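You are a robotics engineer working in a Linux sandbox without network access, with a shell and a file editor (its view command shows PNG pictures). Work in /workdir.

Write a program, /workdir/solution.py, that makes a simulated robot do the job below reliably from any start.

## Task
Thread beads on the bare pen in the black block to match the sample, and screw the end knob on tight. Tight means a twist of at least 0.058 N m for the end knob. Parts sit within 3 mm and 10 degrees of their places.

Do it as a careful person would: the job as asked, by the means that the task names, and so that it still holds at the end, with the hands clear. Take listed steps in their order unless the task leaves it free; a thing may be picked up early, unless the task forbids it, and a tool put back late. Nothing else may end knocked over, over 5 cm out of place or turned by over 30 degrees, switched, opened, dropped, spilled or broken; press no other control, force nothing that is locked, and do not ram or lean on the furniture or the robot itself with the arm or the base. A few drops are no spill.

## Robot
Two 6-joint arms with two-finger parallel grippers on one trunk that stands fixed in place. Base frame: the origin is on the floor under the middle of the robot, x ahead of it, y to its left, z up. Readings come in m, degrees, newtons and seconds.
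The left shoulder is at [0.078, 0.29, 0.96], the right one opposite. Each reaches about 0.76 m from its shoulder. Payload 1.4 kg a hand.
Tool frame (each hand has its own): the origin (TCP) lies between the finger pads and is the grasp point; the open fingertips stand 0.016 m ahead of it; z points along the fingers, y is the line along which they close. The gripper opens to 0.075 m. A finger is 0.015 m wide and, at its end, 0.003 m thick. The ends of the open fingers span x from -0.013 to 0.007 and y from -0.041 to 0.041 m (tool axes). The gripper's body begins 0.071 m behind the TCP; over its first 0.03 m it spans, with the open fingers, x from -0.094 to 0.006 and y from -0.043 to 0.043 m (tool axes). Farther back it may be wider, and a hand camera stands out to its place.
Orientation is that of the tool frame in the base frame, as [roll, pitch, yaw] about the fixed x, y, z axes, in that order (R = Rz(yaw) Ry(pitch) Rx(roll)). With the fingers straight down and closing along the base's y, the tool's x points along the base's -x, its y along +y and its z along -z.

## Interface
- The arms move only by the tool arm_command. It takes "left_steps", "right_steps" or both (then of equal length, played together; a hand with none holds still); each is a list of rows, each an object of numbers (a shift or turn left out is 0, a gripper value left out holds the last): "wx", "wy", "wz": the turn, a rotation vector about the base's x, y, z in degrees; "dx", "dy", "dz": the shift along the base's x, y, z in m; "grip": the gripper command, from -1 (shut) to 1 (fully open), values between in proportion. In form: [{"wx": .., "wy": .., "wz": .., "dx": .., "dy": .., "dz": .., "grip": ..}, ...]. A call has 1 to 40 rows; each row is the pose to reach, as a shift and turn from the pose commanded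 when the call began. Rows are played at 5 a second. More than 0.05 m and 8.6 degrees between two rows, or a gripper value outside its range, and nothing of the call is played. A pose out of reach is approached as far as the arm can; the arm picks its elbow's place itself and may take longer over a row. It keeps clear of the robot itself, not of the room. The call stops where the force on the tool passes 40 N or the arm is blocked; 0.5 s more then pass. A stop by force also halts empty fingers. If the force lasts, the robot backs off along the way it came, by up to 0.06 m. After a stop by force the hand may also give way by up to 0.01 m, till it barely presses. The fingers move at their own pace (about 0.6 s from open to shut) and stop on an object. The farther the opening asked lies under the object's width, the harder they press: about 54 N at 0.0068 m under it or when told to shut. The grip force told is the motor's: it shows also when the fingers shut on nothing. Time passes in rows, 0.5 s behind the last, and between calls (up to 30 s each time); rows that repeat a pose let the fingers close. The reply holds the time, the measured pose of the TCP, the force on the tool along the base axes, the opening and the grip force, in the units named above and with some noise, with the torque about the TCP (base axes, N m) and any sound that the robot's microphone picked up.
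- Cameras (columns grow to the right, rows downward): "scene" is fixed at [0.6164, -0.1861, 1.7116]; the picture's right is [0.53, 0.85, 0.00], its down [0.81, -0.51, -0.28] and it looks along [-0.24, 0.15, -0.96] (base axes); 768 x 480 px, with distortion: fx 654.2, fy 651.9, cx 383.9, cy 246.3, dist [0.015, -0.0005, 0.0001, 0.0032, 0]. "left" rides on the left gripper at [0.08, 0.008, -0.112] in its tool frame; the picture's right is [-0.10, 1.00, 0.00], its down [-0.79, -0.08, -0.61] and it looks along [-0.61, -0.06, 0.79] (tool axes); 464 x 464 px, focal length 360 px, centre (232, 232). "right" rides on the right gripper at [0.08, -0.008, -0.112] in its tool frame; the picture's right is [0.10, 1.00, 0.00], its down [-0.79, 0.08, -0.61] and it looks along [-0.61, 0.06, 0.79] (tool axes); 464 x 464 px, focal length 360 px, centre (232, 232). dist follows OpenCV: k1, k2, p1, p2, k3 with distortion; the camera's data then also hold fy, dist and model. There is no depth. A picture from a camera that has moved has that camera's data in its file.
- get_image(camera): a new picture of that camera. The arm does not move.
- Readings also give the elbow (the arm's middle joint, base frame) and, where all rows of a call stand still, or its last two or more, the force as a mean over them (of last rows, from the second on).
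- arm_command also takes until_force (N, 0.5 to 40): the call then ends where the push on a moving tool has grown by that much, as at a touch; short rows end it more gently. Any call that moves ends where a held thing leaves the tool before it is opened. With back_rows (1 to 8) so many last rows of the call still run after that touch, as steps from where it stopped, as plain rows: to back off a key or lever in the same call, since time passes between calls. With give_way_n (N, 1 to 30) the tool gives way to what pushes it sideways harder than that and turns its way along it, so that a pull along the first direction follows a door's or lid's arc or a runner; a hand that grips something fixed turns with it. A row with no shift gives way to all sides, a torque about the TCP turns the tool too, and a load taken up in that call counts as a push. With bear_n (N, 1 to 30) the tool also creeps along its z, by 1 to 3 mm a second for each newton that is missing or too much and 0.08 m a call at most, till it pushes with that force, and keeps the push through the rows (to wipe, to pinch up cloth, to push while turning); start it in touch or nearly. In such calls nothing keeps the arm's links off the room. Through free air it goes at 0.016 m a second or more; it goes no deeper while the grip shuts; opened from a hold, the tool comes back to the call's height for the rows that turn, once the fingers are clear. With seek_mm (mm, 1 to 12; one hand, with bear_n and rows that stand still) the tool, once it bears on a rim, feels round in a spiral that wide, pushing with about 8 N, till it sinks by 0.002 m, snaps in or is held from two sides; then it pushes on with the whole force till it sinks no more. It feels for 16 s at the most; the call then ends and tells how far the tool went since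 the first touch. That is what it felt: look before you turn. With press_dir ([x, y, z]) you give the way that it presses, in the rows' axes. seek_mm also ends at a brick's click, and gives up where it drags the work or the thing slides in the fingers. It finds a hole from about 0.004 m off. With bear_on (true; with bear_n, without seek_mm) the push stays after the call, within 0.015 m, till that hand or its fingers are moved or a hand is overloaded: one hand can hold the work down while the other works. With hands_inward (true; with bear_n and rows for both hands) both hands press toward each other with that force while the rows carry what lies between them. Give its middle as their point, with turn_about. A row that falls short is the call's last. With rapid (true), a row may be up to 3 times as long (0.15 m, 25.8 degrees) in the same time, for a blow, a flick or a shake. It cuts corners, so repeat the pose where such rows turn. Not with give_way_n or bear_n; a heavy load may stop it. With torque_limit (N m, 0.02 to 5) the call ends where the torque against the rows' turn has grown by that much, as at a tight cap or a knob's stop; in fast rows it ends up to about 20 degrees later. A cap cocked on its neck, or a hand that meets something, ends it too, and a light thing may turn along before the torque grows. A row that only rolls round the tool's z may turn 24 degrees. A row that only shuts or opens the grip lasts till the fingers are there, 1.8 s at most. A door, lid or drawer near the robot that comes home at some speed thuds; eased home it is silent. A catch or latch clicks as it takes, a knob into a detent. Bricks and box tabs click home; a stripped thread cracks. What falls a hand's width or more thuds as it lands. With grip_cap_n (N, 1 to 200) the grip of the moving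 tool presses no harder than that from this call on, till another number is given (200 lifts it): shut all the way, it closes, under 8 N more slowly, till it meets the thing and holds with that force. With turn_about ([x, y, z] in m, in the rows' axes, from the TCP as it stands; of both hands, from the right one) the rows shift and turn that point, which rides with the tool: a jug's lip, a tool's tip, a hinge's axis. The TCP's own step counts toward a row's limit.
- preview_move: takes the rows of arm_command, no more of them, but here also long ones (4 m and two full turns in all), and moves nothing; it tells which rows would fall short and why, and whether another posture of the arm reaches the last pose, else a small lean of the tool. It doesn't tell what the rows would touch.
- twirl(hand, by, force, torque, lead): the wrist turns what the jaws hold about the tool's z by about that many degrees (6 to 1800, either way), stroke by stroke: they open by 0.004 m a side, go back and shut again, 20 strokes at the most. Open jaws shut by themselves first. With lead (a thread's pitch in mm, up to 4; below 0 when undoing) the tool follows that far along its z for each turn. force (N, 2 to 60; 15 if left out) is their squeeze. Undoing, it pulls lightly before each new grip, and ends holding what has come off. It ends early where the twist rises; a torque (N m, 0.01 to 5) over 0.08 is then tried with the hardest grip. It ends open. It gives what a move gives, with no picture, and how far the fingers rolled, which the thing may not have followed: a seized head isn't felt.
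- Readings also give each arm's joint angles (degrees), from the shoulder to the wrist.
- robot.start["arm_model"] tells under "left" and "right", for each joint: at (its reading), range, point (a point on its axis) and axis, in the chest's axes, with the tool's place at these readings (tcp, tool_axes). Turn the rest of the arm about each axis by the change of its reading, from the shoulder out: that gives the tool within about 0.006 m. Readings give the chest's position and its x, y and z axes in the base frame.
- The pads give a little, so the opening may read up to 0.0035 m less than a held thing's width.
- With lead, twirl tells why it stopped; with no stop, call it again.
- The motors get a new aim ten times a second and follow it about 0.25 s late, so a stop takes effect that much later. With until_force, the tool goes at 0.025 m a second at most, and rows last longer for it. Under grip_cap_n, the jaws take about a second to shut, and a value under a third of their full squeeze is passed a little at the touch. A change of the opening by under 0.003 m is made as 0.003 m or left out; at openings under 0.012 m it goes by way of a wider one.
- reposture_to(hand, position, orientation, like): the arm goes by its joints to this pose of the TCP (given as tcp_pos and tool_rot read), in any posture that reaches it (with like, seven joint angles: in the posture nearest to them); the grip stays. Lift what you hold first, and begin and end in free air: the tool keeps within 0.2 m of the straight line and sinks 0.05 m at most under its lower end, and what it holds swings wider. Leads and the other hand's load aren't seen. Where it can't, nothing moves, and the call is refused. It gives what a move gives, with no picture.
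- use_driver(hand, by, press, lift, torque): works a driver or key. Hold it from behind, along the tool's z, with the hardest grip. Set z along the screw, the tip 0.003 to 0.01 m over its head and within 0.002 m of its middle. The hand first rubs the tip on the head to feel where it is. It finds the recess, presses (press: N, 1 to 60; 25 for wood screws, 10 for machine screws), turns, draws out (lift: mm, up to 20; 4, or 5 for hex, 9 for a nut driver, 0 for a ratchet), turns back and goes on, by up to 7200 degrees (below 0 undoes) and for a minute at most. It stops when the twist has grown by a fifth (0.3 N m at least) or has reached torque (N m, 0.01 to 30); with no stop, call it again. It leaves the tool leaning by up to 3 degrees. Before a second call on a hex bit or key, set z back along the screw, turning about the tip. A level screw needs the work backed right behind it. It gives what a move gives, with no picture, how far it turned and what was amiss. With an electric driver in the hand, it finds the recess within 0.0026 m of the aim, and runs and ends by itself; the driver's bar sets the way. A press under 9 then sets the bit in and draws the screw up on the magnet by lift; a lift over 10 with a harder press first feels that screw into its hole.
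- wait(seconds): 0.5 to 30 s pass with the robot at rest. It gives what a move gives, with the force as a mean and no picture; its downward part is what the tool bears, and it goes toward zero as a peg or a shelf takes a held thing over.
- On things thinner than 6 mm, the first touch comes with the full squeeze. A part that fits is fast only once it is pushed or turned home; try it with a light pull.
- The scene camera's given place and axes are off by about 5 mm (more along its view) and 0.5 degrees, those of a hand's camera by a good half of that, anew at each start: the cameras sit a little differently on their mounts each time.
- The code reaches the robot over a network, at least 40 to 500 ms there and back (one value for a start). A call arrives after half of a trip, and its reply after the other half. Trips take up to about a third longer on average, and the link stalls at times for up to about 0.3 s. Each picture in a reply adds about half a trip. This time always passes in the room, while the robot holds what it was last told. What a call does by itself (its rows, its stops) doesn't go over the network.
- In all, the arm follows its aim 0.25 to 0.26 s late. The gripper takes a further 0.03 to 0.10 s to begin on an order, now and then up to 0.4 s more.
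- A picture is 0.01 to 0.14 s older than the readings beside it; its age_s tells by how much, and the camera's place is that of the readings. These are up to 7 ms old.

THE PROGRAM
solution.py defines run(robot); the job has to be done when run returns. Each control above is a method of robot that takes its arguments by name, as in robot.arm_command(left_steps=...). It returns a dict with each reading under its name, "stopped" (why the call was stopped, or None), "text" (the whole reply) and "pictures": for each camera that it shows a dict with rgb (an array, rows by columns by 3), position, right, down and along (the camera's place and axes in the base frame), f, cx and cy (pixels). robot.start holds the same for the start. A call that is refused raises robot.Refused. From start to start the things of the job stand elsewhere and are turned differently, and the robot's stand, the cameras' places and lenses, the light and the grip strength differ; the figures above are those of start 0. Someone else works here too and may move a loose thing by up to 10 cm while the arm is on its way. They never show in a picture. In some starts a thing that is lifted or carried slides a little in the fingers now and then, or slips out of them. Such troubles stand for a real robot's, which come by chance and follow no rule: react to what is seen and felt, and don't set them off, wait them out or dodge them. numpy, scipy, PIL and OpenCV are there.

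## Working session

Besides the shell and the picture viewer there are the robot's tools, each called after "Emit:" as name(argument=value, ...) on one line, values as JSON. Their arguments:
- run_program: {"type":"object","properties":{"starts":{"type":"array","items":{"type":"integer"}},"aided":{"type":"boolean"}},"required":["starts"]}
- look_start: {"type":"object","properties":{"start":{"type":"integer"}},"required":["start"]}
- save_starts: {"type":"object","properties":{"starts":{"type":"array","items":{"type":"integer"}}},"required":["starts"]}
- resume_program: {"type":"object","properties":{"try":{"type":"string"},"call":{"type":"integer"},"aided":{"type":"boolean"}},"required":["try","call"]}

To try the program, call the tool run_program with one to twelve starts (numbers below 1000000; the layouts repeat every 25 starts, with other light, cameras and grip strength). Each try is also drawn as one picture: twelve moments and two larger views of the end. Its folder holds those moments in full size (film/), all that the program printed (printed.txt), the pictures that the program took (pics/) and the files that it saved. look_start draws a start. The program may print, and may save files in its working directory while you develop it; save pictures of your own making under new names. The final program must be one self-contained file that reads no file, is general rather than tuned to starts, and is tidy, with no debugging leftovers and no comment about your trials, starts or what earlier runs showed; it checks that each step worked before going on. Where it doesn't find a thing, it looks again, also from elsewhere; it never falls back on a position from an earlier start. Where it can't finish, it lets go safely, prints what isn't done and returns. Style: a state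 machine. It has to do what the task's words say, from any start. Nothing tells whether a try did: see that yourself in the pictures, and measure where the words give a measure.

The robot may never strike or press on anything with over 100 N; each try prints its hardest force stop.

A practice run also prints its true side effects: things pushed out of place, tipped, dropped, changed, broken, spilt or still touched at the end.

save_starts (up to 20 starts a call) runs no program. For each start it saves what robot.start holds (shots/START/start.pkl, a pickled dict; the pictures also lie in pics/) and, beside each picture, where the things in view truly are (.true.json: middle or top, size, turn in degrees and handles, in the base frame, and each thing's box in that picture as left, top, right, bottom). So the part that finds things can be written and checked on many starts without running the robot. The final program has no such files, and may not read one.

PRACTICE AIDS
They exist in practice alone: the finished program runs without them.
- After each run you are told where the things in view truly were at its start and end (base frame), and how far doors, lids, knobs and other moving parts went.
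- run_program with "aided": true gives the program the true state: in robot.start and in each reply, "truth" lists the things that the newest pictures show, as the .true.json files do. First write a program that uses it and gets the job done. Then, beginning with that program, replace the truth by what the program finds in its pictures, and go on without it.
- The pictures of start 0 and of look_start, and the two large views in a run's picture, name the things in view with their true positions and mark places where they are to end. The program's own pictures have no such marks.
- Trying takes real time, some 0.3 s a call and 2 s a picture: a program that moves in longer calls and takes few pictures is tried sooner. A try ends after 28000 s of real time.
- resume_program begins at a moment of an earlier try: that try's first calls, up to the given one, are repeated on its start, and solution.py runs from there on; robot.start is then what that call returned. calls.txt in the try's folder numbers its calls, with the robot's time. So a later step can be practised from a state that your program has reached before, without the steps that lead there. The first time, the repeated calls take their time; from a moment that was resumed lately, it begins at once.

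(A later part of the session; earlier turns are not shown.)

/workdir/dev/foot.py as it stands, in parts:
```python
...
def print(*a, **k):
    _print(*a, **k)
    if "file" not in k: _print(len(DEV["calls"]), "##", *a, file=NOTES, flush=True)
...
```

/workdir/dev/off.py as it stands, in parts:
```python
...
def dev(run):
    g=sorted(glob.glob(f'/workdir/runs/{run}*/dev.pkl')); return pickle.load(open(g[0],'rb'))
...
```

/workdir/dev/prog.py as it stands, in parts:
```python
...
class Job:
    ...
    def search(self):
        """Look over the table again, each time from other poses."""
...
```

```bash
cd /workdir && sed -n 420,900p src/g_job.py
```

```text
                        cost = abs(swing - 22) / 40 + strain(path[1]) + post.cost + (error / (9 * DEG)) ** 2
                        ways.append((cost, azimuth, post, busy))
        for cost, azimuth, post, busy in sorted(ways, key=lambda way: way[0]):
            if gap_between(post.balls, busy) > 0.03:
                return Threading(cost, azimuth, post.pose)
        return None

    def rod_offset(self, views):
        """How far across some like views the rod's tip lies from the pen's axis, and how much higher."""
        side = views[0].across(self.tip)
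        bead = self.seated(views[0], self.done - 1) if TIP - self.seat < 20 * MM else None
        if bead is None and self.kind is KNOB:
            raise Trouble("the top bead is not in its place")
        guess, reach = (np.zeros(3), 9 * MM) if bead is None else (bead, 1.5 * MM)
        offset, clear = find_rod(views, self.foot, self.tip + flat(guess), self.seat + 2 * MM, reach)
        note("  ", views[-1].id, "rod %.1f %.3f" % ((guess @ side + offset) * 1e3, clear))
        if clear > 0.01:
            return guess + offset * side
        if bead is None:
            raise Trouble(f"the {views[0].arm.name} camera does not show the rod")
        return guess

    def measure(self, plate):
        """Where the held part has to go to sit on the rod's tip, as both cameras see it.

        The plate is the watching camera's picture from before the part came down.
        """
        arm, kind = self.grasp.arm, self.kind
        own, watch = self.rig.look(arm), self.rig.look(plate.arm)
        DEV.setdefault("fits", []).append(dict(view=watch.id, own=own.id, plate=plate.id, part=arm.pose.at(self.held), kind=kind.name, tip=self.tip, seat=self.seat, done=self.done))
        shift, rod = find_held(watch, plate, arm, kind, arm.pose.at(self.held)), self.rod_offset([plate, watch])
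        sides = np.array([own.across(self.tip), plate.across(self.tip)])
        offsets = np.sum(sides * [self.rod_offset([own]), rod - shift], axis=1)
        level = np.r_[np.linalg.solve(sides[:, :2], offsets), 0]
        height = plate.on_plane(plate.project(self.tip + rod - shift), self.tip + level)[2] if rod[2] else TIP
        return flat(self.tip) + level + (height + kind.half) * UP

    def align(self):
        """Carry the part over the rod and line it up with the tip."""
        arm, tilt = self.grasp.arm, self.grasp.tilt
        way, watcher = self.threading(arm, tilt), self.rig.other(arm)
        if way is None:
            raise Trouble("there is no room over the pen")
        note("  thread", (way.azimuth - arm.bearing(self.pen)) / DEG, wrap(way.azimuth - azimuth_of(way.watch.R[:, 2])) / DEG, way.cost, norm(way.watch.times(watcher.mount()).p - self.tip))
        self.rig.park(watcher)
        self.rig.travel(arm, hand_pose(self.tip + 40 * MM * UP, way.azimuth, tilt, self.held))
        self.rig.travel(watcher, way.watch, OPEN)
        plate, trial = self.rig.look(watcher), TRIALS[self.failures["align", self.done]] * heading(way.azimuth)
        target, targets = self.tip + self.kind.half * UP, []
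        for tolerance in [3 * MM] + [0.4 * MM] * 6:
            self.check_hold()
            self.rig.hover(arm, self.held, target, 11 * MM if self.kind is KNOB else 7 * MM, tolerance)
            targets.append(self.measure(plate) + trial)
            target = np.median(targets[-3:], axis=0)
            miss = target - arm.crossing(self.held, target[2])
            note("  miss %.2f" % (norm(miss) * 1e3), (targets[-1] - self.tip) * 1e3)
            if norm(miss) < 0.5 * MM and norm(flat(targets[-1] - target)) < 1 * MM:
                self.set_on_rod(target[2])
                return self.lower
        raise Trouble("the part does not line up with the rod")

    def set_on_rod(self, height):
        """Sink the part past the height at which the rod's tip would stop it."""
        arm, knob = self.grasp.arm, self.kind is KNOB
        self.in_doubt = True
        self.rig.sink(arm, self.held, height - (7 * MM if knob else 12 * MM))
        note("  sunk", (arm.pose.at(self.held) - flat(self.tip) - height * UP) * 1e3)
        if not (self.knob_caught(height) if knob else arm.pose.at(self.held)[2] < height - 5 * MM):
            self.in_doubt = False
            raise Trouble(f"the {self.kind.name} did not go onto the rod")

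    def knob_caught(self, height):
        """Try the knob with a pull to over the height at which it meets the tip: the pen has to follow."""
        arm = self.grasp.arm
        pull = max(0, height + 8 * MM - arm.pose.at(self.held)[2])
        self.rig.follow(arm, self.rig.line(arm, arm.pose, arm.pose.moved(pull * UP)))
        lift = arm.pose.at(self.held)[2] - height + 4 * MM
        note("  deep %.1f" % (lift * 1e3))
        if self.seated(self.rig.look(arm), self.done - 1, lift) is None:
            return False
        self.rig.sink(arm, self.held, height - 7 * MM)
        return True

    def lower(self):
        """Take the part down the rod, which stands the pen upright, and let go."""
        arm = self.grasp.arm
        start, place = arm.pose, arm.pose.at(self.held)
        height = min(place[2], self.rest(self.done)[2] + 3 * MM)
        end = flat(place + (self.foot - place) * (place[2] - height) / (place[2] - self.foot[2])) + height * UP
        if self.kind is KNOB:
            end = flat(self.pen) + (place[2] - 2 * MM) * UP
        self.held = None
        self.rig.follow(arm, self.rig.line(arm, start, start.moved(end - place)))
        self.let_go(arm)
        return self.confirm

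    def let_go(self, arm):
        self.rig.grip(arm, min(arm.width + 12 * MM, OPEN))
        if self.grasp and arm is self.grasp.arm:
            self.held = None
        self.rig.rise(arm)

    def confirm(self):
        if self.kind is not KNOB and self.seated(self.rig.look(self.rig.other(self.grasp.arm)), self.done) is None:
            raise Trouble(f"the {self.kind.name} bead is not on the pen")
        return self.advance

    def advance(self):
        print(f"the {self.kind.name} is on the rod")
        self.done, self.tried, self.in_doubt = self.done + 1, [], False
        return self.pending

    # ------------------------------------------------------------ screwing

    def stroke_plan(self):
        """The arm, tilt and azimuths of the widest clockwise stroke round the pen."""
        plans = []
        for arm, tilt in product(self.arms, np.radians([40, 35, 45, 30, 50])):
            azimuths = arm.bearing(self.pen) - np.radians(np.arange(-60, 61, 5))
            free = [all(self.over_pen(arm, azimuth, tilt, height, grip_point(KNOB, tilt)) is not None
                        for height in (TIP, TIP + 10 * MM)) for azimuth in azimuths]
            for first, count in product(range(len(azimuths)), (15, 13, 11, 9, 7)):
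                if sum(free[first:first + count]) == count:
                    cost = -count + abs(first + count // 2 - 12) / 3 + abs(tilt / DEG - 40) / 5 + 5 * arm.distance(self.pen)
                    plans.append((cost, arm, tilt, azimuths[first:first + count]))
        if not plans:
            raise Trouble("there is no room to turn the knob")
        return min(plans, key=lambda plan: plan[0])[1:]

    def screw(self):
        """Turn the knob stroke by stroke until the wrist has clearly felt the twist asked for.

        Most of a stroke is made with a light grip that slips on the seated knob. Only its last
        degrees are made with the full grip, pressing down so that the loose block stays put.
        """
        for each in self.arms:
            self.rig.park(each)
        arm, tilt, azimuths = self.stroke_plan()
        note("  stroke", arm.name, tilt / DEG, (azimuths[[0, -1]] - arm.bearing(self.pen)) / DEG)
        offset, knob = grip_point(KNOB, tilt), self.rest(-1) + 1.5 * MM * UP
        self.rig.travel(arm, hand_pose(knob + 20 * MM * UP, azimuths[0], tilt, offset), AJAR)
        bead = self.seated(self.rig.look(arm), len(self.order) - 2)
        if bead is None:
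            raise Trouble("the pen is not where it was")
        knob[2] += bead[2]

        def swing(angles, lift, lead=0):
            poses = [hand_pose(knob + lift * UP, angle, tilt, offset) for angle in angles]
            self.rig.follow(arm, [self.rig.joints(arm, pose) + lead for pose in poses])

        sag = 0.0                       # of the hand while the fingers shut
        while self.turned < self.TURNS * 2 * np.pi and not self.tight:
            self.rig.land(arm, offset, knob + sag * UP, 2 * MM, 1.5 * MM)
            self.rig.grip(arm, 0, 14)
            note("  grip", (arm.pose.at(offset) - knob) * 1e3, arm.width * 1e3, DEV['calls'][-1][2][arm.name + '_grasp_force'])
            if not 11 * MM < arm.width < 16 * MM:
                self.done -= arm.width < 8 * MM
                raise Trouble("the fingers do not hold the knob")
            sag += 0.3 * (knob - arm.pose.at(offset))[2]
            swing(azimuths[1:-3], -3 * MM)
            self.rig.grip(arm, 0)
            press = arm.push(-3 * UP)
            swing(azimuths[-3:], -2 * MM, press)
            self.turned += np.ptp(azimuths)
            note("stroke", len(self.twists) + 1, "twist %.2f" % (arm.twist - np.median(self.twists + [arm.twist])), (arm.pose.at(offset) - knob) * 1e3, norm(arm.chain(arm.aim)[2].p - arm.read.p))
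            self.feel_twist(arm)
            self.rig.move(arm, [arm.aim - press])
            self.rig.grip(arm, AJAR)
            swing(azimuths[::-1], 6 * MM)
        self.rig.rise(arm)
        return self.verify if self.tight else self.finish

    def feel_twist(self, arm):
        """Measure the knob's twist if a reading stands out from the wrist's friction in the other strokes."""
        self.twists.append(arm.twist)
        friction = np.median(self.twists)
        if len(self.twists) > 5 and arm.twist - friction > TIGHT / 2:
            twist = self.rig.mean_twist(arm) - friction
            self.surplus += max(0, twist - TIGHT)
            if twist > TIGHT / 2:
                print(f"the knob resists with {twist:.3f} N m")

    # ------------------------------------------------------------ troubles and the end

    def free_spots(self):
        """Places on the bare table, those within the easiest reach of both arms first."""
        places = [flat(self.pen) + TABLE * UP - distance * heading(azimuth_of(self.pen) + swing)
                  for distance, swing in product(np.arange(0.11, 0.3, 0.03), np.radians(range(-90, 91, 15)))]
        for place in sorted(places, key=lambda each: max(abs(arm.distance(each) - 0.4) for arm in self.arms)):
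            if all(norm(place - thing.place) > 0.05 for thing in self.things) and self.ground.bare(place, 0.025):
                yield place

    def set_down(self):
        """Stand the held part on a free spot."""
        arm, tilt, others = self.grasp.arm, self.grasp.tilt, self.obstacles()
        for place, swing in product(self.free_spots(), np.radians([0, 25, -25])):
            place = place + self.kind.half * UP
            pose = hand_pose(place, arm.bearing(place) + swing, tilt, self.held)
            q = arm.solve(pose)
            if (q is not None and self.ground.room(arm.balls(q, AJAR) + [0, 0, 0.01, 0.01], others) > -1 * MM
                    and self.rig.can_descend(arm, pose, AJAR)):
                self.rig.park(self.rig.other(arm))
                self.rig.travel(arm, pose.moved(8 * MM * UP))
                self.rig.sink(arm, self.held, place[2] - 2 * MM)
                self.things.append(Thing(self.kind, flat(arm.pose.at(self.held)) + place[2] * UP))
                self.let_go(arm)
                return self.search if self.failures["align", self.done] else self.choose
        raise Trouble("there is no free spot on the table")

    def holder(self):
        """The arm that carries a part, if one does."""
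        return self.grasp.arm if self.held is not None and self.holding() else None

    def recover(self):
        """Get the hands clear, then try again or look at how things stand."""
        holder = self.holder()
        if holder and self.kind is KNOB and norm(holder.pose.at(self.held) - self.tip) < 0.03:
            self.rig.anchor(holder)
            if self.knob_caught(TIP + KNOB.half):
                return self.lower
        for arm in self.arms:
            self.rig.anchor(arm)
            if arm is not holder:
                self.rig.grip(arm, max(AJAR, arm.width))
            self.rig.rise(arm)
        if holder:
            return self.set_down if self.failures["align", self.done] % 3 == 0 else self.align
        self.held = None
        return self.search if self.posts else self.survey

    def finish(self):
        """Put down what is still held, clear the hands and tell how far the job got."""
        for arm in self.arms:
            try:
                if arm is self.holder():
                    self.rig.rise(arm)
                    self.set_down()
                self.let_go(arm)
                self.rig.park(arm)
            except (Trouble, self.rig.robot.Refused) as trouble:
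                print(f"finish: {trouble}")
        left = [f"threading the {kind.name}" for kind in self.order[self.done:]] if self.order else ["threading"]
        left += ["tightening the knob"] * (not self.tight) + ["the check against the sample"] * (not self.verified)
        print("not done: " + ", ".join(left) if left else "done: the beads match the sample and the knob is tight")


def run(robot):
    Job(robot).run()
```

```bash
cd /workdir && cat dev/x_resume.py dev/x_exp.py dev/foot.py; ls runs | tail -30; grep -n -E "grip |stroke|stopped|resists|screw" runs/043_start210/notes.txt | tail -80
```

```text
import pickle, glob
def revive(robot, run, call):
    D = pickle.load(open(glob.glob(f'/workdir/runs/{run}*/dev.pkl')[0], 'rb'))
    class R0: start = D['start']; Refused = Exception
    job = Job(R0); A = {a.name: a for a in job.arms}; V = []
    for v in D['views']:
        if 'survey' not in v['tag']: break
        a = A[v['arm']]; a.q, a.sense, a.width = v['q'], v['sense'], v['width']
        r = [c for c in D['calls'][:v['call']] if c[0] != 'get_image'][-1][2]; a.read = Pose(np.array(r[a.name + '_tcp_pos']), a.read.R)
        p = dict(v['picture']); p['rgb'] = cv2.imdecode(p['rgb'], 1); V.append(View(a, p))
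    for a in job.arms:
        v = [v for v in D['views'] if v['arm'] == a.name and v['call'] <= call][-1]
        a.errors, a.tips = v['errors'], v['tips']
        a.update([c for c in D['calls'][:call] if c[0] == 'arm_command'][-1][2])
    for v in V: v.place()
    job.update_things(V); job.order = [BEADS[i] for i in (0, 1, 2, 3, 4, 0)] + [KNOB]
    job.rig.robot = robot
    for a in job.arms: job.rig.anchor(a)
    return D, job
RUN, CALL, PRESS = '039_start135', 599, 3.5
def run(robot):
    np.set_printoptions(precision=2)
    D, self = revive(robot, RUN, CALL); self.done = 7
    arm, tilt, azimuths = self.stroke_plan()
    offset, knob = grip_point(KNOB, tilt), self.rest(-1) + 1.5 * MM * UP
    knob[2] += -0.5 * MM
    def swing(angles, lift, extra=0):
        self.rig.follow(arm, [self.rig.joints(arm, hand_pose(knob + lift * UP, angle, tilt, offset)) + extra for angle in angles])
    def block():
        T = robot.get_image(camera='scene')['truth'] + robot.get_image(camera=arm.name)['truth']
        return {t['name']: (t['centre'], t['yaw']) for t in T if t['name'] in ('pen block', 'end knob')}
    for sec in ():
        W = np.array([(lambda r: r[arm.name + '_contact_force'] + r[arm.name + '_ft_torque'])(robot.wait(seconds=sec)) for _ in range(10)])
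        print(sec, W.mean(0), W.std(0) * 100)
    for n in range(10):
        self.rig.land(arm, offset, knob, 2 * MM, 1.5 * MM)
        self.rig.grip(arm, 0, 14); g = (arm.pose.at(offset) - knob) * 1e3
        swing(azimuths[1:-3], -3 * MM)
        b1 = block()
        self.rig.grip(arm, 0)
        pivots, axes, tool = arm.chain(arm.q)
        extra = -PRESS * np.cross(axes, tool.at(offset) - pivots)[:, 2] / np.array([80, 80, 80, 40, 25, 25])
        swing(azimuths[-3:], -3 * MM, extra)
        W = np.array([(lambda r: r[arm.name + '_contact_force'] + r[arm.name + '_ft_torque'])(robot.wait(seconds=0.5)) for _ in range(12)])
        print(n, g, (arm.pose.at(offset) - knob) * 1e3, W.mean(0), 'tz %.3f' % W[:, 5].mean(), b1.get('end knob', [0, 0])[1], b1.get('pen block', [0, 0])[1], block())
        if PRESS: self.rig.follow(arm, [arm.q]); self.rig.move(arm, [arm.q])
        self.rig.grip(arm, AJAR)
        swing(azimuths[::-1], 6 * MM)


# ---- dev only
import pickle, sys, traceback, time, resource
np.set_printoptions(precision=1, suppress=True, linewidth=200)
DEV = dict(calls=[], views=[], notes=[])
class Logged:
    def __init__(s, r): s._r = r; s.start = r.start; s.Refused = r.Refused; DEV['start'] = r.start; DEV['truth'] = r.start.get('truth')
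    def __getattr__(s, fn):
        def call(**k):
            r = getattr(s._r, fn)(**k)
            DEV['calls'].append((fn, k, {a: b for a, b in r.items() if a != 'pictures'}))
            if 'truth' in r: DEV['truth'] = r['truth']
            ex = [l for l in r['text'].split('\n') if l and not l.startswith(('left_', 'right_', 'chest', 'clock', 'taken', 'head pan', 'stops so far', 'left joints allow', 'right joints allow'))]
            if ex or r.get('stopped'): print('  !!', len(DEV['calls']), r.get('stopped'), str(ex)[:200])
            return r
        return call
NOTES = open("notes.txt", "w")
def note(*a): print(len(DEV["calls"]), *a, file=NOTES, flush=True)
_print = print
def print(*a, **k):
    _print(*a, **k)
    if "file" not in k: _print(len(DEV["calls"]), "##", *a, file=NOTES, flush=True)
_vi = View.__init__
def _view(s, arm, picture):
    _vi(s, arm, picture); s.id = len(DEV['views'])
    p = dict(picture); p['rgb'] = cv2.imencode('.png', p['rgb'])[1]
    DEV['views'].append(dict(arm=arm.name, q=arm.q, sense=arm.sense, width=arm.width, picture=p, truth=DEV['truth'], call=len(DEV['calls']),
        tag=[f.name for f in traceback.extract_stack()[-6:-2]], errors=arm.errors.copy(), tips=arm.tips.copy(), table=arm.table_colour))
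_run = run
def run(robot):
    View.__init__ = _view; t = time.time(); c = time.process_time()
    try: _run(Logged(robot))
    except Exception: traceback.print_exc(file=sys.stdout)
    finally:
        print('calls', len(DEV['calls']), 'views', len(DEV['views']), 'real %.0f cpu %.0f rss %d' % (time.time() - t, time.process_time() - c, resource.getrusage(0).ru_maxrss / 1024), resource.getrlimit(resource.RLIMIT_AS), resource.getrlimit(resource.RLIMIT_CPU))
        pickle.dump(DEV, open('dev.pkl', 'wb'))
038_start110
038_start135
038_start160
039_start110
039_start113
039_start125
039_start128
039_start130
039_start131
039_start132
039_start133
039_start135
039_start138
039_start160
039_start185
040_start135
041_start135
042_start135
043_start132
043_start133
043_start135
043_start139
043_start140
043_start143
043_start145
043_start146
043_start147
043_start149
043_start152
043_start210
267:425   grip [ 0.   0.1 -0.2] 13.2 14.0
268:428 stroke 12 twist -0.03 [ 0.4 -1.5 -1.7] 0.021542513685644596
271:434   grip [ 0.   0.1 -1.1] 13.100000000000001 13.4
272:437 stroke 13 twist -0.01 [ 0.3 -1.8 -2. ] 0.02103291508110081
275:443   grip [ 1.5 -0.8  2.9] 13.2 11.4
276:446 stroke 14 twist 0.01 [ 0.8 -1.8  0.6] 0.02424993524804138
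279:452   grip [ 0.3 -0.1  1.3] 13.100000000000001 14.0
280:455 stroke 15 twist 0.01 [ 0.  -1.3 -0.7] 0.02269821726946312
286:464   grip [ 0.8  0.4 -1.2] 13.2 13.7
287:467 stroke 16 twist 0.00 [ 0.6 -1.  -2. ] 0.021290607963764432
291:474   grip [0.1 0.3 1.1] 13.100000000000001 13.8
292:477 stroke 17 twist 0.03 [ 0.1 -1.7 -0.7] 0.02269142417636085
296:500   grip [-0.5  0.4 -1.8] 13.2 13.7
297:503 stroke 18 twist -0.01 [-0.4  0.4 -3.6] 0.019435494561039858
301:510   grip [-0.2  0.6  0.4] 13.100000000000001 13.6
302:513 stroke 19 twist 0.03 [ 0.5 -0.8 -1.3] 0.022068375716925322
308:538   grip [ 1.5 -0.1 -1.1] 13.2 13.7
309:541 stroke 20 twist 0.00 [ 1.1 -1.  -2.3] 0.02076137072703278
312:547   grip [ 1.5 -0.1 -0.8] 13.2 10.7
313:550 stroke 21 twist -0.01 [-0.1 -0.9 -2.2] 0.02123268747221981
317:557   grip [-0.2  1.1  0.2] 13.2 14.5
318:560 stroke 22 twist -0.01 [ 0.2 -1.3 -1.3] 0.022200394152583645
321:566   grip [ 0.6 -0.   1.9] 13.100000000000001 14.0
322:569 stroke 23 twist -0.03 [ 0.4 -2.1 -0.1] 0.023570397980591698
325:575   grip [ 1.  -0.3 -0.5] 13.2 13.7
326:578 stroke 24 twist 0.02 [ 0.6 -0.6 -1.7] 0.02157720929811755
329:584   grip [ 0.6  0.5 -1.3] 13.100000000000001 13.9
330:587 stroke 25 twist -0.03 [-0.  -1.2 -2.9] 0.02066477692673554
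333:593   grip [-0.5 -0.   0.6] 13.100000000000001 14.5
334:596 stroke 26 twist -0.01 [ 0.9 -1.  -0.9] 0.02255550259938508
337:602   grip [-0.5  0.3 -1.9] 13.2 10.8
338:605 stroke 27 twist 0.01 [ 0.2 -0.1 -3.7] 0.019674251175228658
341:611   grip [ 1.  -0.4  1.2] 13.100000000000001 13.9
342:614 stroke 28 twist 0.03 [ 1.  -1.3 -0.3] 0.02318568760981208
347:638   grip [0.3 0.2 0.6] 13.100000000000001 14.0
348:641 stroke 29 twist -0.03 [ 0.9 -0.6 -0.9] 0.022257189428384245
355:651   grip [ 0.   0.8 -2.4] 13.2 13.9
356:654 stroke 30 twist -0.01 [ 0.1  0.3 -4.1] 0.01911313947233181
359:660   grip [-0.2  0.7  1.4] 13.0 13.7
360:663 stroke 31 twist -0.01 [ 0.9 -1.1 -0.3] 0.023246151823657107
364:670   grip [-0.7  0.2  0.3] 13.100000000000001 14.0
365:673 stroke 32 twist 0.01 [ 0.9 -0.3 -1.5] 0.021907222361853072
367:678   grip [ 0.5 -1.7  2.7] 13.0 12.9
368:680 ##   !! 680 stopped in row 2 (left hand): the held thing left the tool; the commanded pose is now the measured one ['stopped in row 2 (left hand): the held thing left the tool; the commanded pose is now the measured one']
369:680 ## screw: the left arm stopped: stopped in row 2 (left hand): the held thing left the tool; the commanded pose is now the measured one
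370:707   stroke left 40.0 [ 35. -35.]
374:713   grip [ 0.5  0.3 -2.3] 12.9 14.0
375:716 stroke 33 twist 0.09 [-0.3  0.9 -4. ] 0.019147772381380806
378:738   grip [ 0.2 -0.3 -1.1] 13.100000000000001 13.5
379:739 ##   !! 739 stopped in row 25 (left hand): the held thing left the tool; the commanded pose is now the measured one ['stopped in row 25 (left hand): the held thing left the tool; the commanded pose is now the measured one']
380:739 ## screw: the left arm stopped: stopped in row 25 (left hand): the held thing left the tool; the commanded pose is now the measured one
381:766   stroke left 40.0 [ 35. -35.]
386:773   grip [-0.2 -0.2 -1.6] 13.0 13.3
387:774 ##   !! 774 stopped in row 26 (left hand): the held thing left the tool; the commanded pose is now the measured one ['stopped in row 26 (left hand): the held thing left the tool; the commanded pose is now the measured one']
388:774 ## screw: the left arm stopped: stopped in row 26 (left hand): the held thing left the tool; the commanded pose is now the measured one
389:801   stroke left 40.0 [ 35. -35.]
393:807   grip [ 0.5 -0.5 -2.2] 13.100000000000001 11.0
394:810 stroke 34 twist 0.09 [-0.4  0.3 -3.9] 0.01925811736926904
395:826 ## the knob resists with 0.043 N m
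399:833   grip [-0.5  0.1 -1.7] 13.0 13.3
400:836 stroke 35 twist 0.13 [-0.6  0.7 -3.2] 0.019821301790472704
401:852 ## the knob resists with 0.062 N m
404:858   grip [ 0.7 -0.6  1.7] 12.6 11.2
405:859 ##   !! 859 stopped in row 20 (left hand): the held thing left the tool; the commanded pose is now the measured one ['stopped in row 20 (left hand): the held thing left the tool; the commanded pose is now the measured one']
406:859 ## screw: the left arm stopped: stopped in row 20 (left hand): the held thing left the tool; the commanded pose is now the measured one
407:886   stroke left 40.0 [ 35. -35.]
412:893   grip [ 0.1 -0.1 -1.6] 13.100000000000001 13.3
413:896 stroke 36 twist 0.10 [-0.  -0.3 -3.5] 0.019737266564838613
414:912 ## the knob resists with 0.076 N m
417:918   grip [0.5 0.  0.1] 13.0 13.6
418:919 ##   !! 919 stopped in row 22 (left hand): the held thing left the tool; the commanded pose is now the measured one ['stopped in row 22 (left hand): the held thing left the tool; the commanded pose is now the measured one']
419:919 ## screw: the left arm stopped: stopped in row 22 (left hand): the held thing left the tool; the commanded pose is now the measured one
420:947   stroke left 40.0 [ 35. -35.]
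425:954   grip [ 0.2  0.9 -1.1] 12.6 12.4
426:955 ##   !! 955 stopped in row 23 (left hand): the held thing left the tool; the commanded pose is now the measured one ['stopped in row 23 (left hand): the held thing left the tool; the commanded pose is now the measured one']
427:955 ## screw: the left arm stopped: stopped in row 23 (left hand): the held thing left the tool; the commanded pose is now the measured one
428:982   stroke left 40.0 [ 35. -35.]
432:988   grip [-0.1 -0.  -0.6] 12.6 13.1
433:989 ##   !! 989 stopped in row 23 (left hand): the held thing left the tool; the commanded pose is now the measured one ['stopped in row 23 (left hand): the held thing left the tool; the commanded pose is now the measured one']
434:989 ## screw: the left arm stopped: stopped in row 23 (left hand): the held thing left the tool; the commanded pose is now the measured one
```

```bash
cd /workdir && diff dev/src_039/g_job.py src/g_job.py; ls runs/043_start210; grep -n -E "left the tool" runs/043_start*/calls.txt | head -40; tail -30 runs/043_start210/calls.txt
```

```text
37a38
>     MARGIN = 0.035                      # N m, several times the error of a measured twist
48,49c49,51
<         self.twists, self.turned = [], 0.0      # at the end of each stroke on the knob, and their sum of angles
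<         self.tight = self.verified = False
---
>         self.twists = []                # read at the end of each stroke on the knob
>         self.turned = self.surplus = 0.0        # the sums of the strokes' angles and of their twists beyond TIGHT
>         self.verified = False
67a70,73
>     def tight(self):
>         return self.surplus > self.MARGIN
> 
>     @property
544c550
<         """Turn the knob stroke by stroke until four strokes running meet the twist asked for.
---
>         """Turn the knob stroke by stroke until the wrist has clearly felt the twist asked for.
546,547c552,553
<         Most of a stroke is made with a light grip that slips on the seated knob, so that the loose
<         block cannot be dragged far; only its last degrees are made with the full grip.
---
>         Most of a stroke is made with a light grip that slips on the seated knob. Only its last
>         degrees are made with the full grip, pressing down so that the loose block stays put.
560,561c566,568
<         def swing(angles, lift):
<             self.rig.follow(arm, [self.rig.joints(arm, hand_pose(knob + lift * UP, angle, tilt, offset)) for angle in angles])
---
>         def swing(angles, lift, lead=0):
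>             poses = [hand_pose(knob + lift * UP, angle, tilt, offset) for angle in angles]
>             self.rig.follow(arm, [self.rig.joints(arm, pose) + lead for pose in poses])
562a570
>         sag = 0.0                       # of the hand while the fingers shut
564c572
<             self.rig.land(arm, offset, knob, 2 * MM, 1.5 * MM)
---
>             self.rig.land(arm, offset, knob + sag * UP, 2 * MM, 1.5 * MM)
569a578
>             sag += 0.3 * (knob - arm.pose.at(offset))[2]
572,573c581,582
<             swing(azimuths[-3:], -3 * MM)
<             self.twists.append(arm.twist)
---
>             press = arm.push(-3 * UP)
>             swing(azimuths[-3:], -2 * MM, press)
575,576c584,586
<             self.tight = len(self.twists) > 8 and min(self.twists[-4:]) - np.median(self.twists[:-4]) > TIGHT
<             note("stroke", len(self.twists), "twist %.2f" % (arm.twist - np.median(self.twists)), (arm.pose.at(offset) - knob) * 1e3)
---
>             note("stroke", len(self.twists) + 1, "twist %.2f" % (arm.twist - np.median(self.twists + [arm.twist])), (arm.pose.at(offset) - knob) * 1e3, norm(arm.chain(arm.aim)[2].p - arm.read.p))
>             self.feel_twist(arm)
>             self.rig.move(arm, [arm.aim - press])
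580a591,600
> 
>     def feel_twist(self, arm):
>         """Measure the knob's twist if a reading stands out from the wrist's friction in the other strokes."""
>         self.twists.append(arm.twist)
>         friction = np.median(self.twists)
>         if len(self.twists) > 5 and arm.twist - friction > TIGHT / 2:
>             twist = self.rig.mean_twist(arm) - friction
>             self.surplus += max(0, twist - TIGHT)
>             if twist > TIGHT / 2:
>                 print(f"the knob resists with {twist:.3f} N m")
calls.txt
dev.pkl
film
film.png
notes.txt
pics
printed.txt
solution.py
964 2741.7 s get_image
965 2749.8 s arm_command
966 2750.1 s get_image
967 2755.4 s arm_command
968 2755.8 s get_image
969 2761.6 s arm_command
970 2762.0 s get_image
971 2769.7 s arm_command
972 2774.6 s arm_command
973 2774.9 s get_image
974 2781.2 s arm_command
975 2781.6 s get_image
976 2789.4 s arm_command
977 2789.8 s get_image
978 2794.8 s arm_command
979 2795.2 s get_image
980 2801.1 s arm_command
981 2801.4 s get_image
982 2810.5 s arm_command
983 2819.7 s arm_command
984 2821.8 s arm_command
985 2822.2 s get_image
986 2825.1 s arm_command
987 2827.8 s arm_command
988 2830.8 s arm_command
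989 2836.5 s arm_command
990 2838.2 s arm_command
991 2840.6 s arm_command
992 2847.7 s arm_command
993 2849.1 s arm_command
```

```bash
cd /workdir/dev && cat > w48.py <<'E'
import sys
from off import *
for run in sys.argv[1:]:
    D = dev(run)
    C = D['calls']
    for i, (fn, k, r) in enumerate(C):
        if r.get('stopped') and 'left the tool' in r['stopped']:
            n = 'left' if 'left_steps' in k else 'right'
            print(run, i + 1, r['stopped'][:22], len(k[n + '_steps']), 'w', C[i - 1][2].get(n + '_gripper_width'), r[n + '_gripper_width'], 'F', C[i - 1][2].get(n + '_grasp_force'), r[n + '_grasp_force'], r[n + '_contact_force'], 'next', C[i + 1][0], C[i + 1][2].get(n + '_gripper_width'), {a: b for a, b in k.items() if 'steps' not in a})
E
python3 w48.py 043_start210 043_start140 043_start135 043_start149 039_start110 039_start113 039_start125 039_start128 039_start130 039_start131 039_start132 039_start133 039_start135 039_start138 039_start160 039_start185; cat off.py | head -40
```

```text
043_start210 680 stopped in row 2 (left 3 w 0.0116 0.0 F 18.4 40.3 [-0.3, 0.2, 0.8] next reposture_to 0.0 {'grip_cap_n': 200}
043_start210 739 stopped in row 25 (lef 25 w 0.0131 0.0 F 13.5 0.2 [-0.4, 0.7, 0.3] next reposture_to 0.0 {}
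043_start210 774 stopped in row 26 (lef 26 w 0.013 0.0006 F 13.3 0.1 [-1.1, 1.1, 2.1] next reposture_to 0.0006 {}
043_start210 859 stopped in row 20 (lef 26 w 0.0126 0.0 F 11.2 40.5 [-1.7, -0.7, 1.0] next reposture_to 0.0 {}
043_start210 919 stopped in row 22 (lef 25 w 0.013 0.0 F 13.6 40.8 [-0.9, 0.2, 0.3] next reposture_to 0.0 {}
043_start210 955 stopped in row 23 (lef 27 w 0.0126 0.0 F 12.4 0.1 [-0.9, 0.1, 1.4] next reposture_to 0.0 {}
043_start210 989 stopped in row 23 (lef 26 w 0.0126 0.0 F 13.1 0.1 [-0.9, 1.4, 0.5] next arm_command 0.012 {}
043_start140 690 stopped in row 16 (rig 25 w 0.0122 0.0 F 17.1 25.7 [-0.3, -0.8, 0.6] next reposture_to 0.0 {}
043_start140 724 stopped in row 8 (righ 25 w 0.0115 0.0004 F 20.3 0.1 [-0.1, -1.1, 0.3] next reposture_to 0.0004 {}
043_start140 755 stopped in row 18 (rig 25 w 0.0126 0.0007 F 10.4 0.3 [-0.8, -0.3, 0.4] next reposture_to 0.0007 {}
043_start140 789 stopped in row 19 (rig 25 w 0.0122 0.0 F 11.6 0.5 [-1.6, 0.1, 1.1] next reposture_to 0.0 {}
043_start140 847 stopped in row 18 (rig 25 w 0.0122 0.0 F 13.7 26.8 [1.8, 0.6, 1.6] next reposture_to 0.0 {}
043_start140 881 stopped in row 17 (rig 25 w 0.0122 0.0004 F 11.8 0.1 [-1.1, 0.7, 1.4] next reposture_to 0.0004 {}
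043_start140 912 stopped in row 10 (rig 25 w 0.0115 0.0 F 22.5 0.3 [-0.1, -1.1, 1.2] next arm_command 0.0 {}
043_start135 796 stopped in row 4 (left 10 w 0.0109 0.0008 F 53.1 0.2 [-0.2, 0.0, 0.0] next reposture_to 0.0008 {}
043_start135 911 stopped in row 4 (left 10 w 0.0109 0.0008 F 52.8 0.2 [-0.7, 0.4, -0.3] next reposture_to 0.0008 {}
043_start135 945 stopped in row 26 (lef 26 w 0.0129 0.0 F 11.7 40.5 [-0.4, 0.5, 0.8] next reposture_to 0.0 {}
043_start149 626 stopped in row 2 (righ 3 w 0.012 0.0 F 8.5 42.9 [-0.2, -0.1, 1.8] next reposture_to 0.0 {'grip_cap_n': 200}
043_start149 660 stopped in row 6 (righ 25 w 0.0117 0.0009 F 19.0 0.3 [-0.5, -1.0, 0.6] next reposture_to 0.0009 {}
043_start149 718 stopped in row 14 (rig 25 w 0.0123 0.0 F 16.1 34.5 [-0.7, -0.2, 0.7] next reposture_to 0.0 {}
043_start149 775 stopped in row 7 (righ 25 w 0.012 0.0 F 9.9 20.1 [0.0, -0.2, 1.3] next reposture_to 0.0 {}
039_start135 649 stopped in row 22 (lef 26 w 0.0129 0.0 F 13.8 0.1 [4.8, -2.8, 1.8] next reposture_to 0.0 {}
import sys,glob,pickle,time; sys.path.insert(0,'/workdir/dev')
from prog import *
import prog
from common import sheet,crop,lab
np.set_printoptions(precision=2,suppress=True,linewidth=220)
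def dev(run):
    g=sorted(glob.glob(f'/workdir/runs/{run}*/dev.pkl')); return pickle.load(open(g[0],'rb'))
def pic(v):
    p=dict(v['picture']); p['rgb']=cv2.imdecode(p['rgb'],1); return p
def arms_of(D): return {n:Arm(n,D['start']) for n in('left','right')}
def view_of(D,i,arms,cal=True):
    v=D['views'][i]; a=arms[v['arm']]; a.q=v['q']; a.sense=v['sense']; a.width=v['width']
    r=[c for c in D['calls'][:v['call']] if c[0]!='get_image'][-1][2]; a.read=Pose(np.array(r[a.name+'_tcp_pos']),a.read.R)
    if cal: a.errors=v['errors'].copy(); a.tips=v['tips'].copy(); a.table_colour=v['table']
    V=View(a,pic(v)); V.id=i; V.truth=v['truth']; V.tag=v['tag']; return V
def things(D,n=None):
    T={}
    for t in [D['start'].get('truth',[])]+[v['truth'] or [] for v in D['views'][:n]]:
        for x in t: T[x['name'],tuple(x['centre'])]=x
    return list(T.values())
def half(im): return cv2.resize(im,None,fx=.5,fy=.5,interpolation=cv2.INTER_AREA)
STARTS=(100,101,103,108,110,112,117,119,120)
def calibrated(s):
    C=pickle.load(open('/workdir/dev/cal21.pkl','rb'))[s]; D=dev('021_start%d'%s); A=arms_of(D)
    for n,a in A.items(): a.errors,a.tips=C[n]
    return D,A,[view_of(D,i,A,0) for i in range(len(D['views']))]
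```

```bash
cd /workdir && sed -n 1,75p src/d_view.py; cat dev/w47.py
```

```text
# ---------------------------------------------------------------- pictures

class View:
    """A hand camera's picture, in colours relative to the table's green."""

    def __init__(self, arm, picture):
        self.arm, self.q, self.sense = arm, arm.q, arm.sense
        self.read = Pose(arm.read.p, given_camera(picture).R @ arm.given_mount.R.T)
        self.rgb, self.focus = picture["rgb"], picture["f"]
        self.centre = np.array([picture["cx"], picture["cy"]]) - 0.5
        self.smooth = smooth = cv2.GaussianBlur(self.rgb.astype(np.float32), (0, 0), 0.6) + 1
        hsv = cv2.cvtColor(self.rgb, cv2.COLOR_RGB2HSV)
        green = cv2.inRange(hsv, (36, 30, 60), (80, 150, 255)) > 0
        if green.sum() > 4000 or arm.table_colour is None:
            arm.table_colour = np.median(smooth[green] if green.any() else smooth[0], axis=0)
        self.smooth_table = arm.table_colour
        logs = np.log(smooth / arm.table_colour)
        self.colour = np.dstack([logs[..., 0] - logs[..., 1], logs[..., 2] - logs[..., 1], logs.mean(axis=2)])
        self.table = np.float32((norm(self.colour[..., :2]) < 0.11) & (self.colour[..., 2] > -1.2))
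        self.place()

    def place(self):
        self.tool = self.arm.true_pose(self.q, self.sense, self.read)
        self.camera = self.tool.times(self.arm.mount())

    def changed(self, earlier, point):
        """How surely each pixel differs from an earlier picture, matched to this one round a point."""
        pixels = np.dstack(np.indices(self.table.shape)[::-1]) - self.project(point)
        ratio = np.log(self.smooth / np.maximum(sample(earlier.smooth, pixels + earlier.project(point)), 1))
        return np.clip(norm(ratio - np.median(ratio[norm(pixels) < 25], axis=0)) / 0.06 - 1, 0, 1)

    def mask(self, kind):
        return np.float32(kind.likeness(self.colour))

    def standing(self):
        """How surely each pixel shows something else than the table or a board, lit or in shadow."""
        return np.float32(np.clip(norm(self.colour[..., :2]) / 0.08 - 1, 0, 1) * (1 - WOOD.likeness(self.colour)))

    def project(self, points):
        seen = self.camera.local(points)
        return self.focus * seen[..., :2] / np.maximum(seen[..., 2:], 1e-3) + self.centre

    def pixels(self, length, point):
        """How large a length shows at a point."""
        return length * self.focus / norm(point - self.camera.p)

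    def ray(self, pixel):
        slope = (np.asarray(pixel) - self.centre) / self.focus
        return unit(np.concatenate([slope, np.ones_like(slope[..., :1])], axis=-1)) @ self.camera.R.T

    def on_plane(self, pixel, point):
        """Where a pixel's ray meets the upright plane through a point that faces the camera."""
        ray, facing = self.ray(pixel), flat(point - self.camera.p)
        return self.camera.p + ray * (facing @ facing) / (ray @ facing)

    def across(self, point):
        """The level direction that runs across the line of sight to a point."""
        return unit(np.cross(UP, point - self.camera.p))

    def at_height(self, pixel, height):
        ray = self.ray(pixel)
        return self.camera.p + ray * (height - self.camera.p[2]) / np.minimum(ray[..., 2:], -1e-3)


def sample(image, pixels):
    """The image's values at (rows of) pixels; zero outside it."""
    return cv2.remap(image, pixels.astype(np.float32), None, cv2.INTER_LINEAR)


class Kind:
    """A kind of part: its profile (radius, height about its middle, in mm) and its colour."""

    def __init__(self, name, profile, colour, spread, darkest=-1.6, floors=(0, BOARD)):
        self.name, self.colour, self.spread, self.darkest = name, np.array(colour), np.array(spread), darkest
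        self.radius, self.half = np.max(profile, axis=0) * MM
from off import *
import re
for f in sorted(glob.glob('/workdir/runs/%s_start*/notes.txt'%sys.argv[1])):
    L=open(f).read().split('\n'); num=lambda l:[float(x) for x in re.search(r'\[(.*?)\]',l).group(1).split()]
    G=[];E=[];P=[];n=0
    for i,l in enumerate(L):
        if re.match(r'\d+ +grip ',l): G.append(num(l)); P.append(-np.array(num(L[i-1])))
        if re.match(r'\d+ stroke \d',l): E.append(num(l))
    if not G: continue
    G,E,P=map(np.array,(G,E,P))
    print(f.split('/')[-2],'landed z %.1f+-%.1f'%(P[:,2].mean(),P[:,2].std()),'grip z %.1f+-%.1f [%.1f %.1f]'%(G[:,2].mean(),G[:,2].std(),G[:,2].min(),G[:,2].max()),'end z %.1f+-%.1f'%(E[:,2].mean(),E[:,2].std()),'xy',G[:,:2].mean(0),E[:,:2].mean(0),E[:,:2].std(0))
```

```bash
cd /workdir/dev && cat > w49.py <<'E'
import sys,re,glob,numpy as np
np.set_printoptions(precision=1,suppress=True,linewidth=200)
for run in sys.argv[1:]:
  for f in sorted(glob.glob(f'/workdir/runs/{run}*/notes.txt')):
    G=[]; S=[]; R=[]; B=[]; last=None
    for l in open(f):
        m=re.search(r' grip \[(.*)\] ([\d.]+)',l)
        if m: G.append([*map(float,m.group(1).split()),float(m.group(2))])
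        m=re.search(r'  stroke (left|right) (.*)',l)
        if m and not S: S=m.group(1)[0]+' '+m.group(2); want=True
        m=re.search(r'seated \d+ gold \[(.*)\]',l)
        if m and S and not B: B=m.group(1)
        m=re.search(r'resists with (\S+)',l)
        if m: R.append(m.group(1))
    G=np.array(G)
    if len(G): print(f.split('/')[-2],S,B,'z %.1f..%.1f mean %.1f'%(G[:,2].min(),G[:,2].max(),G[:,2].mean()),'w',np.percentile(G[:,3],[0,10,50,100]),'low w at z',G[G[:,3]<12.85,2],' '.join(R))
E
python3 w49.py 039 043
```

```text
039_start110 l 40.0 [ 35. -35.] -0.   0.3 -0.1 z -5.3..0.7 mean -2.2 w [12.9 13.1 13.2 13.3] low w at z [] 
039_start113 r 40.0 [ 35. -35.] -0.8  0.3 -1.9 z -0.4..2.6 mean 1.0 w [12.9 12.9 13.1 13.1] low w at z [] 
039_start125 l 40.0 [ 35. -35.]  0.   1.8 -0.8 z -1.8..0.7 mean -0.5 w [13.  13.  13.2 13.2] low w at z [] 
039_start128 l 40.0 [ 35. -35.] -0.   0.1 -0.8 z -1.3..2.3 mean 0.3 w [13.  13.  13.  13.3] low w at z [] 
039_start130 l 40.0 [ 35. -35.]  0.  -0.5 -0.9 z -0.9..1.2 mean 0.0 w [13.  13.  13.2 13.2] low w at z [] 
039_start131 l 40.0 [ 35. -35.]  0.  -0.4 -0.2 z -1.5..1.2 mean 0.0 w [12.9 12.9 13.3 13.3] low w at z [] 
039_start132 r 40.0 [ 35. -35.]  1.2 -0.5  0.1 z -1.1..2.1 mean 0.1 w [12.9 12.9 12.9 13.3] low w at z [] 
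039_start133 r 40.0 [ 35. -35.]  0.1 -0.1 -1.3 z -1.3..0.8 mean -0.2 w [13.  13.  13.  13.3] low w at z [] 
039_start135 l 40.0 [ 35. -35.]  0.  -1.  -1.5 z -5.2..0.3 mean -1.8 w [12.9 12.9 13.3 13.3] low w at z [] 
039_start138 r 40.0 [ 35. -35.] -1.3  0.5 -1.5 z -2.2..1.4 mean 0.1 w [13.  13.  13.1 13.1] low w at z [] 
039_start160 l 40.0 [ 35. -35.]  0.  -0.9 -0.4 z -3.8..0.8 mean -1.7 w [12.9 12.9 12.9 13.3] low w at z [] 
039_start185 l 40.0 [ 35. -35.]  0.  -1.1 -1.6 z -4.1..0.4 mean -1.4 w [13.  13.2 13.2 13.2] low w at z [] 
043_start132 r 40.0 [ 35. -35.] -0.   0.  -1.7 z -2.1..1.9 mean 0.0 w [12.9 12.9 12.9 13.3] low w at z [] 0.057 0.081 0.094
043_start133 r 40.0 [ 35. -35.] -0.5  0.6 -0.3 z -1.4..2.0 mean -0.0 w [12.7 13.  13.  13.3] low w at z [-0.4] 0.031 0.066 0.075 0.082
043_start135 l 40.0 [ 35. -35.]  0.  -1.3  0.2 z -4.7..3.2 mean -0.4 w [12.5 12.9 13.3 13.3] low w at z [2.9] 0.048 0.074 0.070 0.093
043_start139 l 40.0 [ 35. -35.] 0.2 3.2 0.5 z -2.4..1.6 mean -0.0 w [12.9 12.9 12.9 13.3] low w at z [] 0.034 0.056 0.075 0.099
043_start140 r 40.0 [ 35. -35.]  1.3 -1.5  1.5 z -2.2..1.9 mean -0.1 w [11.5 12.2 12.6 13.3] low w at z [ 1.9  0.9  0.9  0.8  0.3  0.4  0.1  0.   0.1  0.   1.  -0.1  0.8 -0.4 -0.2 -0.6  0.4  1.1 -0.1  0.1 -0.9  0.1  0.4 -0.9 -0.6] 0.037 0.050
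043_start143 l 40.0 [ 35. -35.]  0.2  2.8 -0.2 z -2.0..1.3 mean -0.0 w [12.8 13.  13.2 13.2] low w at z [-0.5] 0.030 0.042 0.059 0.079 0.085
043_start145 l 40.0 [ 35. -35.]  0.  -1.1 -0.4 z -1.3..0.8 mean -0.1 w [13.  13.  13.  13.3] low w at z [] 0.056 0.046 0.051 0.074 0.091
043_start146 r 40.0 [ 35. -35.] -1.2  0.3 -1.6 z -1.5..2.1 mean -0.0 w [12.9 12.9 13.2 13.2] low w at z [] 0.051 0.057 0.070 0.068 0.095
043_start147 l 40.0 [ 35. -35.] -0.  -0.5 -1.3 z -2.2..2.1 mean -0.0 w [13.  13.  13.2 13.3] low w at z [] 0.029 0.054 0.053 0.086 0.085
043_start149 r 40.0 [ 35. -35.]  0.3 -0.4 -0.4 z -1.9..1.3 mean -0.0 w [11.7 12.9 12.9 13.2] low w at z [ 1.3 -0.4  0.3] 0.039 0.059 0.071 0.120
043_start152 r 40.0 [ 35. -35.]  1.7 -0.6 -0.8 z -1.4..1.7 mean 0.0 w [12.9 12.9 13.2 13.2] low w at z [] 0.041 0.066 0.089
043_start210 l 40.0 [ 35. -35.]  0.  -1.2 -1.  z -3.5..2.9 mean -0.3 w [12.6 13.  13.1 13.3] low w at z [ 1.7 -1.1 -0.6] 0.043 0.062 0.076
```

```bash
cd /workdir && sed -n 75,112p src/d_view.py; grep -n -E "  grip |stroke" runs/043_start140/notes.txt | cut -c1-90 | sed -n 1,24p; grep -E "  grip |stroke|left the" runs/043_start135/notes.txt | cut -c1-90 | tail -24
```

```text
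        self.radius, self.half = np.max(profile, axis=0) * MM
        self.profile = np.array(profile) * MM
        self.levels = TABLE + np.array(floors) + self.half      # where its middle can be at rest
        self.points = np.vstack([radius * heading(a) + height * UP for radius, height in profile
                                 for a in np.arange(24) * np.pi / 12]) * MM

    def oddness(self, colour):
        """How many spreads a hue lies off the kind's own."""
        return norm((colour[..., :2] - self.colour[:2]) / self.spread)

    def likeness(self, colour):
        near = np.clip(2.5 - 2 * self.oddness(colour), 0, 1)
        return near * np.clip(0.5 + 3 * (colour[..., 2] - self.darkest), 0, 1)


def ball(radius, half):
    return [(np.sqrt(radius ** 2 - z ** 2), z) for z in np.linspace(-half, half, 9)]


ROUND, FACETED = ball(8.4, 7), [(5.7, -5), (8.5, -1.3), (8.5, 1.3), (5.7, 5)]
BEADS = [Kind("gold", [(5, -4), (6.9, -2.5), (6.9, 2.5), (5, 4)], (0.36, -0.75, -0.3), (0.24, 0.33)),
         Kind("purple", ROUND, (0.53, 0.85, -0.4), (0.3, 0.42)),
         Kind("white", FACETED, (0.19, 0.10, 0.35), (0.10, 0.11), -0.45),
         Kind("pink", ball(10.8, 8.5), (0.80, 0.45, 0), (0.3, 0.2)),
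         Kind("teal", ROUND, (-0.85, 0.13, -0.45), (0.5, 0.22)),
         Kind("blue", FACETED, (-0.22, 0.76, -0.45), (0.3, 0.38)),
         Kind("yellow", ROUND, (0.38, -1.35, -0.25), (0.25, 0.7))]
KNOB = Kind("knob", [(7, -7.5), (7, 1), (6.4, 1.1), (5.9, 3.5), (4.5, 5.6), (2.4, 7), (0, 7.5)],
            (0.13, 0.10, 0), (0.17, 0.07), -0.9)
BARREL = Kind("barrel", [(6.5, -14), (6.5, 14)], (1.2, 0.72, -0.3), (0.48, 0.4), -2.2, [BLOCK])
WOOD = Kind("wood", [(0, 0)], (0.44, -0.3, 0), (0.14, 0.12))
PARTS = BEADS + [KNOB]


def silhouette(view, points, count=64):
    """Evenly spaced pixels on the outline of a convex thing, and their outward normals."""
    hull = cv2.convexHull(view.project(points).astype(np.float32))[:, 0]
    hull = np.vstack([hull, hull[0]])
255:322   stroke right 40.0 [ 35. -35.]
259:327   grip [ 1.  -1.2  0.3] 13.0 16.0
260:330 stroke 1 twist 0.00 [ 1.7 -0.1 -1.5] 0.013405192064299704
262:335   grip [-0.7 -0.6 -1.2] 13.0 14.8
263:338 stroke 2 twist -0.00 [ 0.8 -0.2 -2.2] 0.012335591134769569
265:343   grip [-1.8 -0.  -0.9] 13.0 11.6
266:346 stroke 3 twist -0.02 [ 1.4  0.3 -1.9] 0.012679286210084904
269:352   grip [-1.2  1.1 -0.7] 13.0 14.3
270:355 stroke 4 twist 0.01 [ 1.4 -0.1 -1.9] 0.012854130660123012
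272:360   grip [-0.8 -0.6 -1.2] 13.0 15.5
273:363 stroke 5 twist -0.04 [ 0.8 -0.  -2.2] 0.012358688349621404
275:368   grip [ 0.  -0.4  0.2] 13.0 15.2
276:371 stroke 6 twist -0.04 [ 1.9 -0.2 -0.8] 0.013874665946071065
279:377   grip [-0.1 -0.3  1.4] 13.0 15.6
280:380 stroke 7 twist 0.00 [ 2.3 -0.7 -0.2] 0.014871729533502069
283:386   grip [-0.5 -0.6  0.1] 13.0 12.8
284:389 stroke 8 twist -0.02 [ 1.3  0.3 -1.6] 0.013060729579793907
287:395   grip [-0.1 -0.5  1.9] 12.200000000000001 15.2
288:398 stroke 9 twist 0.00 [2.4 0.  0.8] 0.015788979871560586
290:403   grip [-0.8 -1.  -1.3] 13.0 15.0
291:406 stroke 10 twist 0.01 [ 0.5  0.  -2.7] 0.01177499533018906
293:411   grip [-1.2 -0.  -0.9] 13.299999999999999 9.3
294:414 stroke 11 twist 0.00 [ 1.5  1.2 -2.5] 0.012421547747106894
297:420   grip [0.4 0.2 0.9] 12.6 14.7
758   grip [-0.3  1.4  0. ] 13.299999999999999 13.7
761 stroke 32 twist 0.00 [-0.6 -0.2 -1.2] 0.021621158745322586
768   grip [-0.3  0.8 -1.5] 12.9 10.7
771 stroke 33 twist 0.09 [-0.1 -0.1 -3.3] 0.019697256995023605
793   grip [ 0.3 -0.5  2.3] 12.9 13.9
796 ##   !! 796 stopped in row 4 (left hand): the held thing left the tool; the commanded 
796 ## screw: the left arm stopped: stopped in row 4 (left hand): the held thing left the 
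823   stroke left 40.0 [ 35. -35.]
829   grip [ 0.9  0.8 -4.7] 13.299999999999999 13.9
832 stroke 34 twist 0.08 [-0.8  0.1 -6. ] 0.01726184241498494
854   grip [ 1.   0.6 -1.2] 13.299999999999999 14.7
857 stroke 35 twist 0.12 [-0.  -1.2 -3.1] 0.020430166537249394
879   grip [ 0.4  0.4 -0.5] 12.9 13.7
882 stroke 36 twist 0.12 [ 0.2 -1.7 -2.9] 0.020794782550843022
908   grip [-0.7  1.   0.3] 12.9 12.8
911 ##   !! 911 stopped in row 4 (left hand): the held thing left the tool; the commanded 
911 ## screw: the left arm stopped: stopped in row 4 (left hand): the held thing left the 
938   stroke left 40.0 [ 35. -35.]
944   grip [ 0.2  0.9 -1.8] 12.9 11.7
945 ##   !! 945 stopped in row 26 (left hand): the held thing left the tool; the commanded
945 ## screw: the left arm stopped: stopped in row 26 (left hand): the held thing left the
972   stroke left 40.0 [ 35. -35.]
982   grip [ 0.5  0.8 -2. ] 12.9 12.0
985 stroke 37 twist 0.18 [ 1.2 -1.8 -2.5] 0.02077432613660743
```

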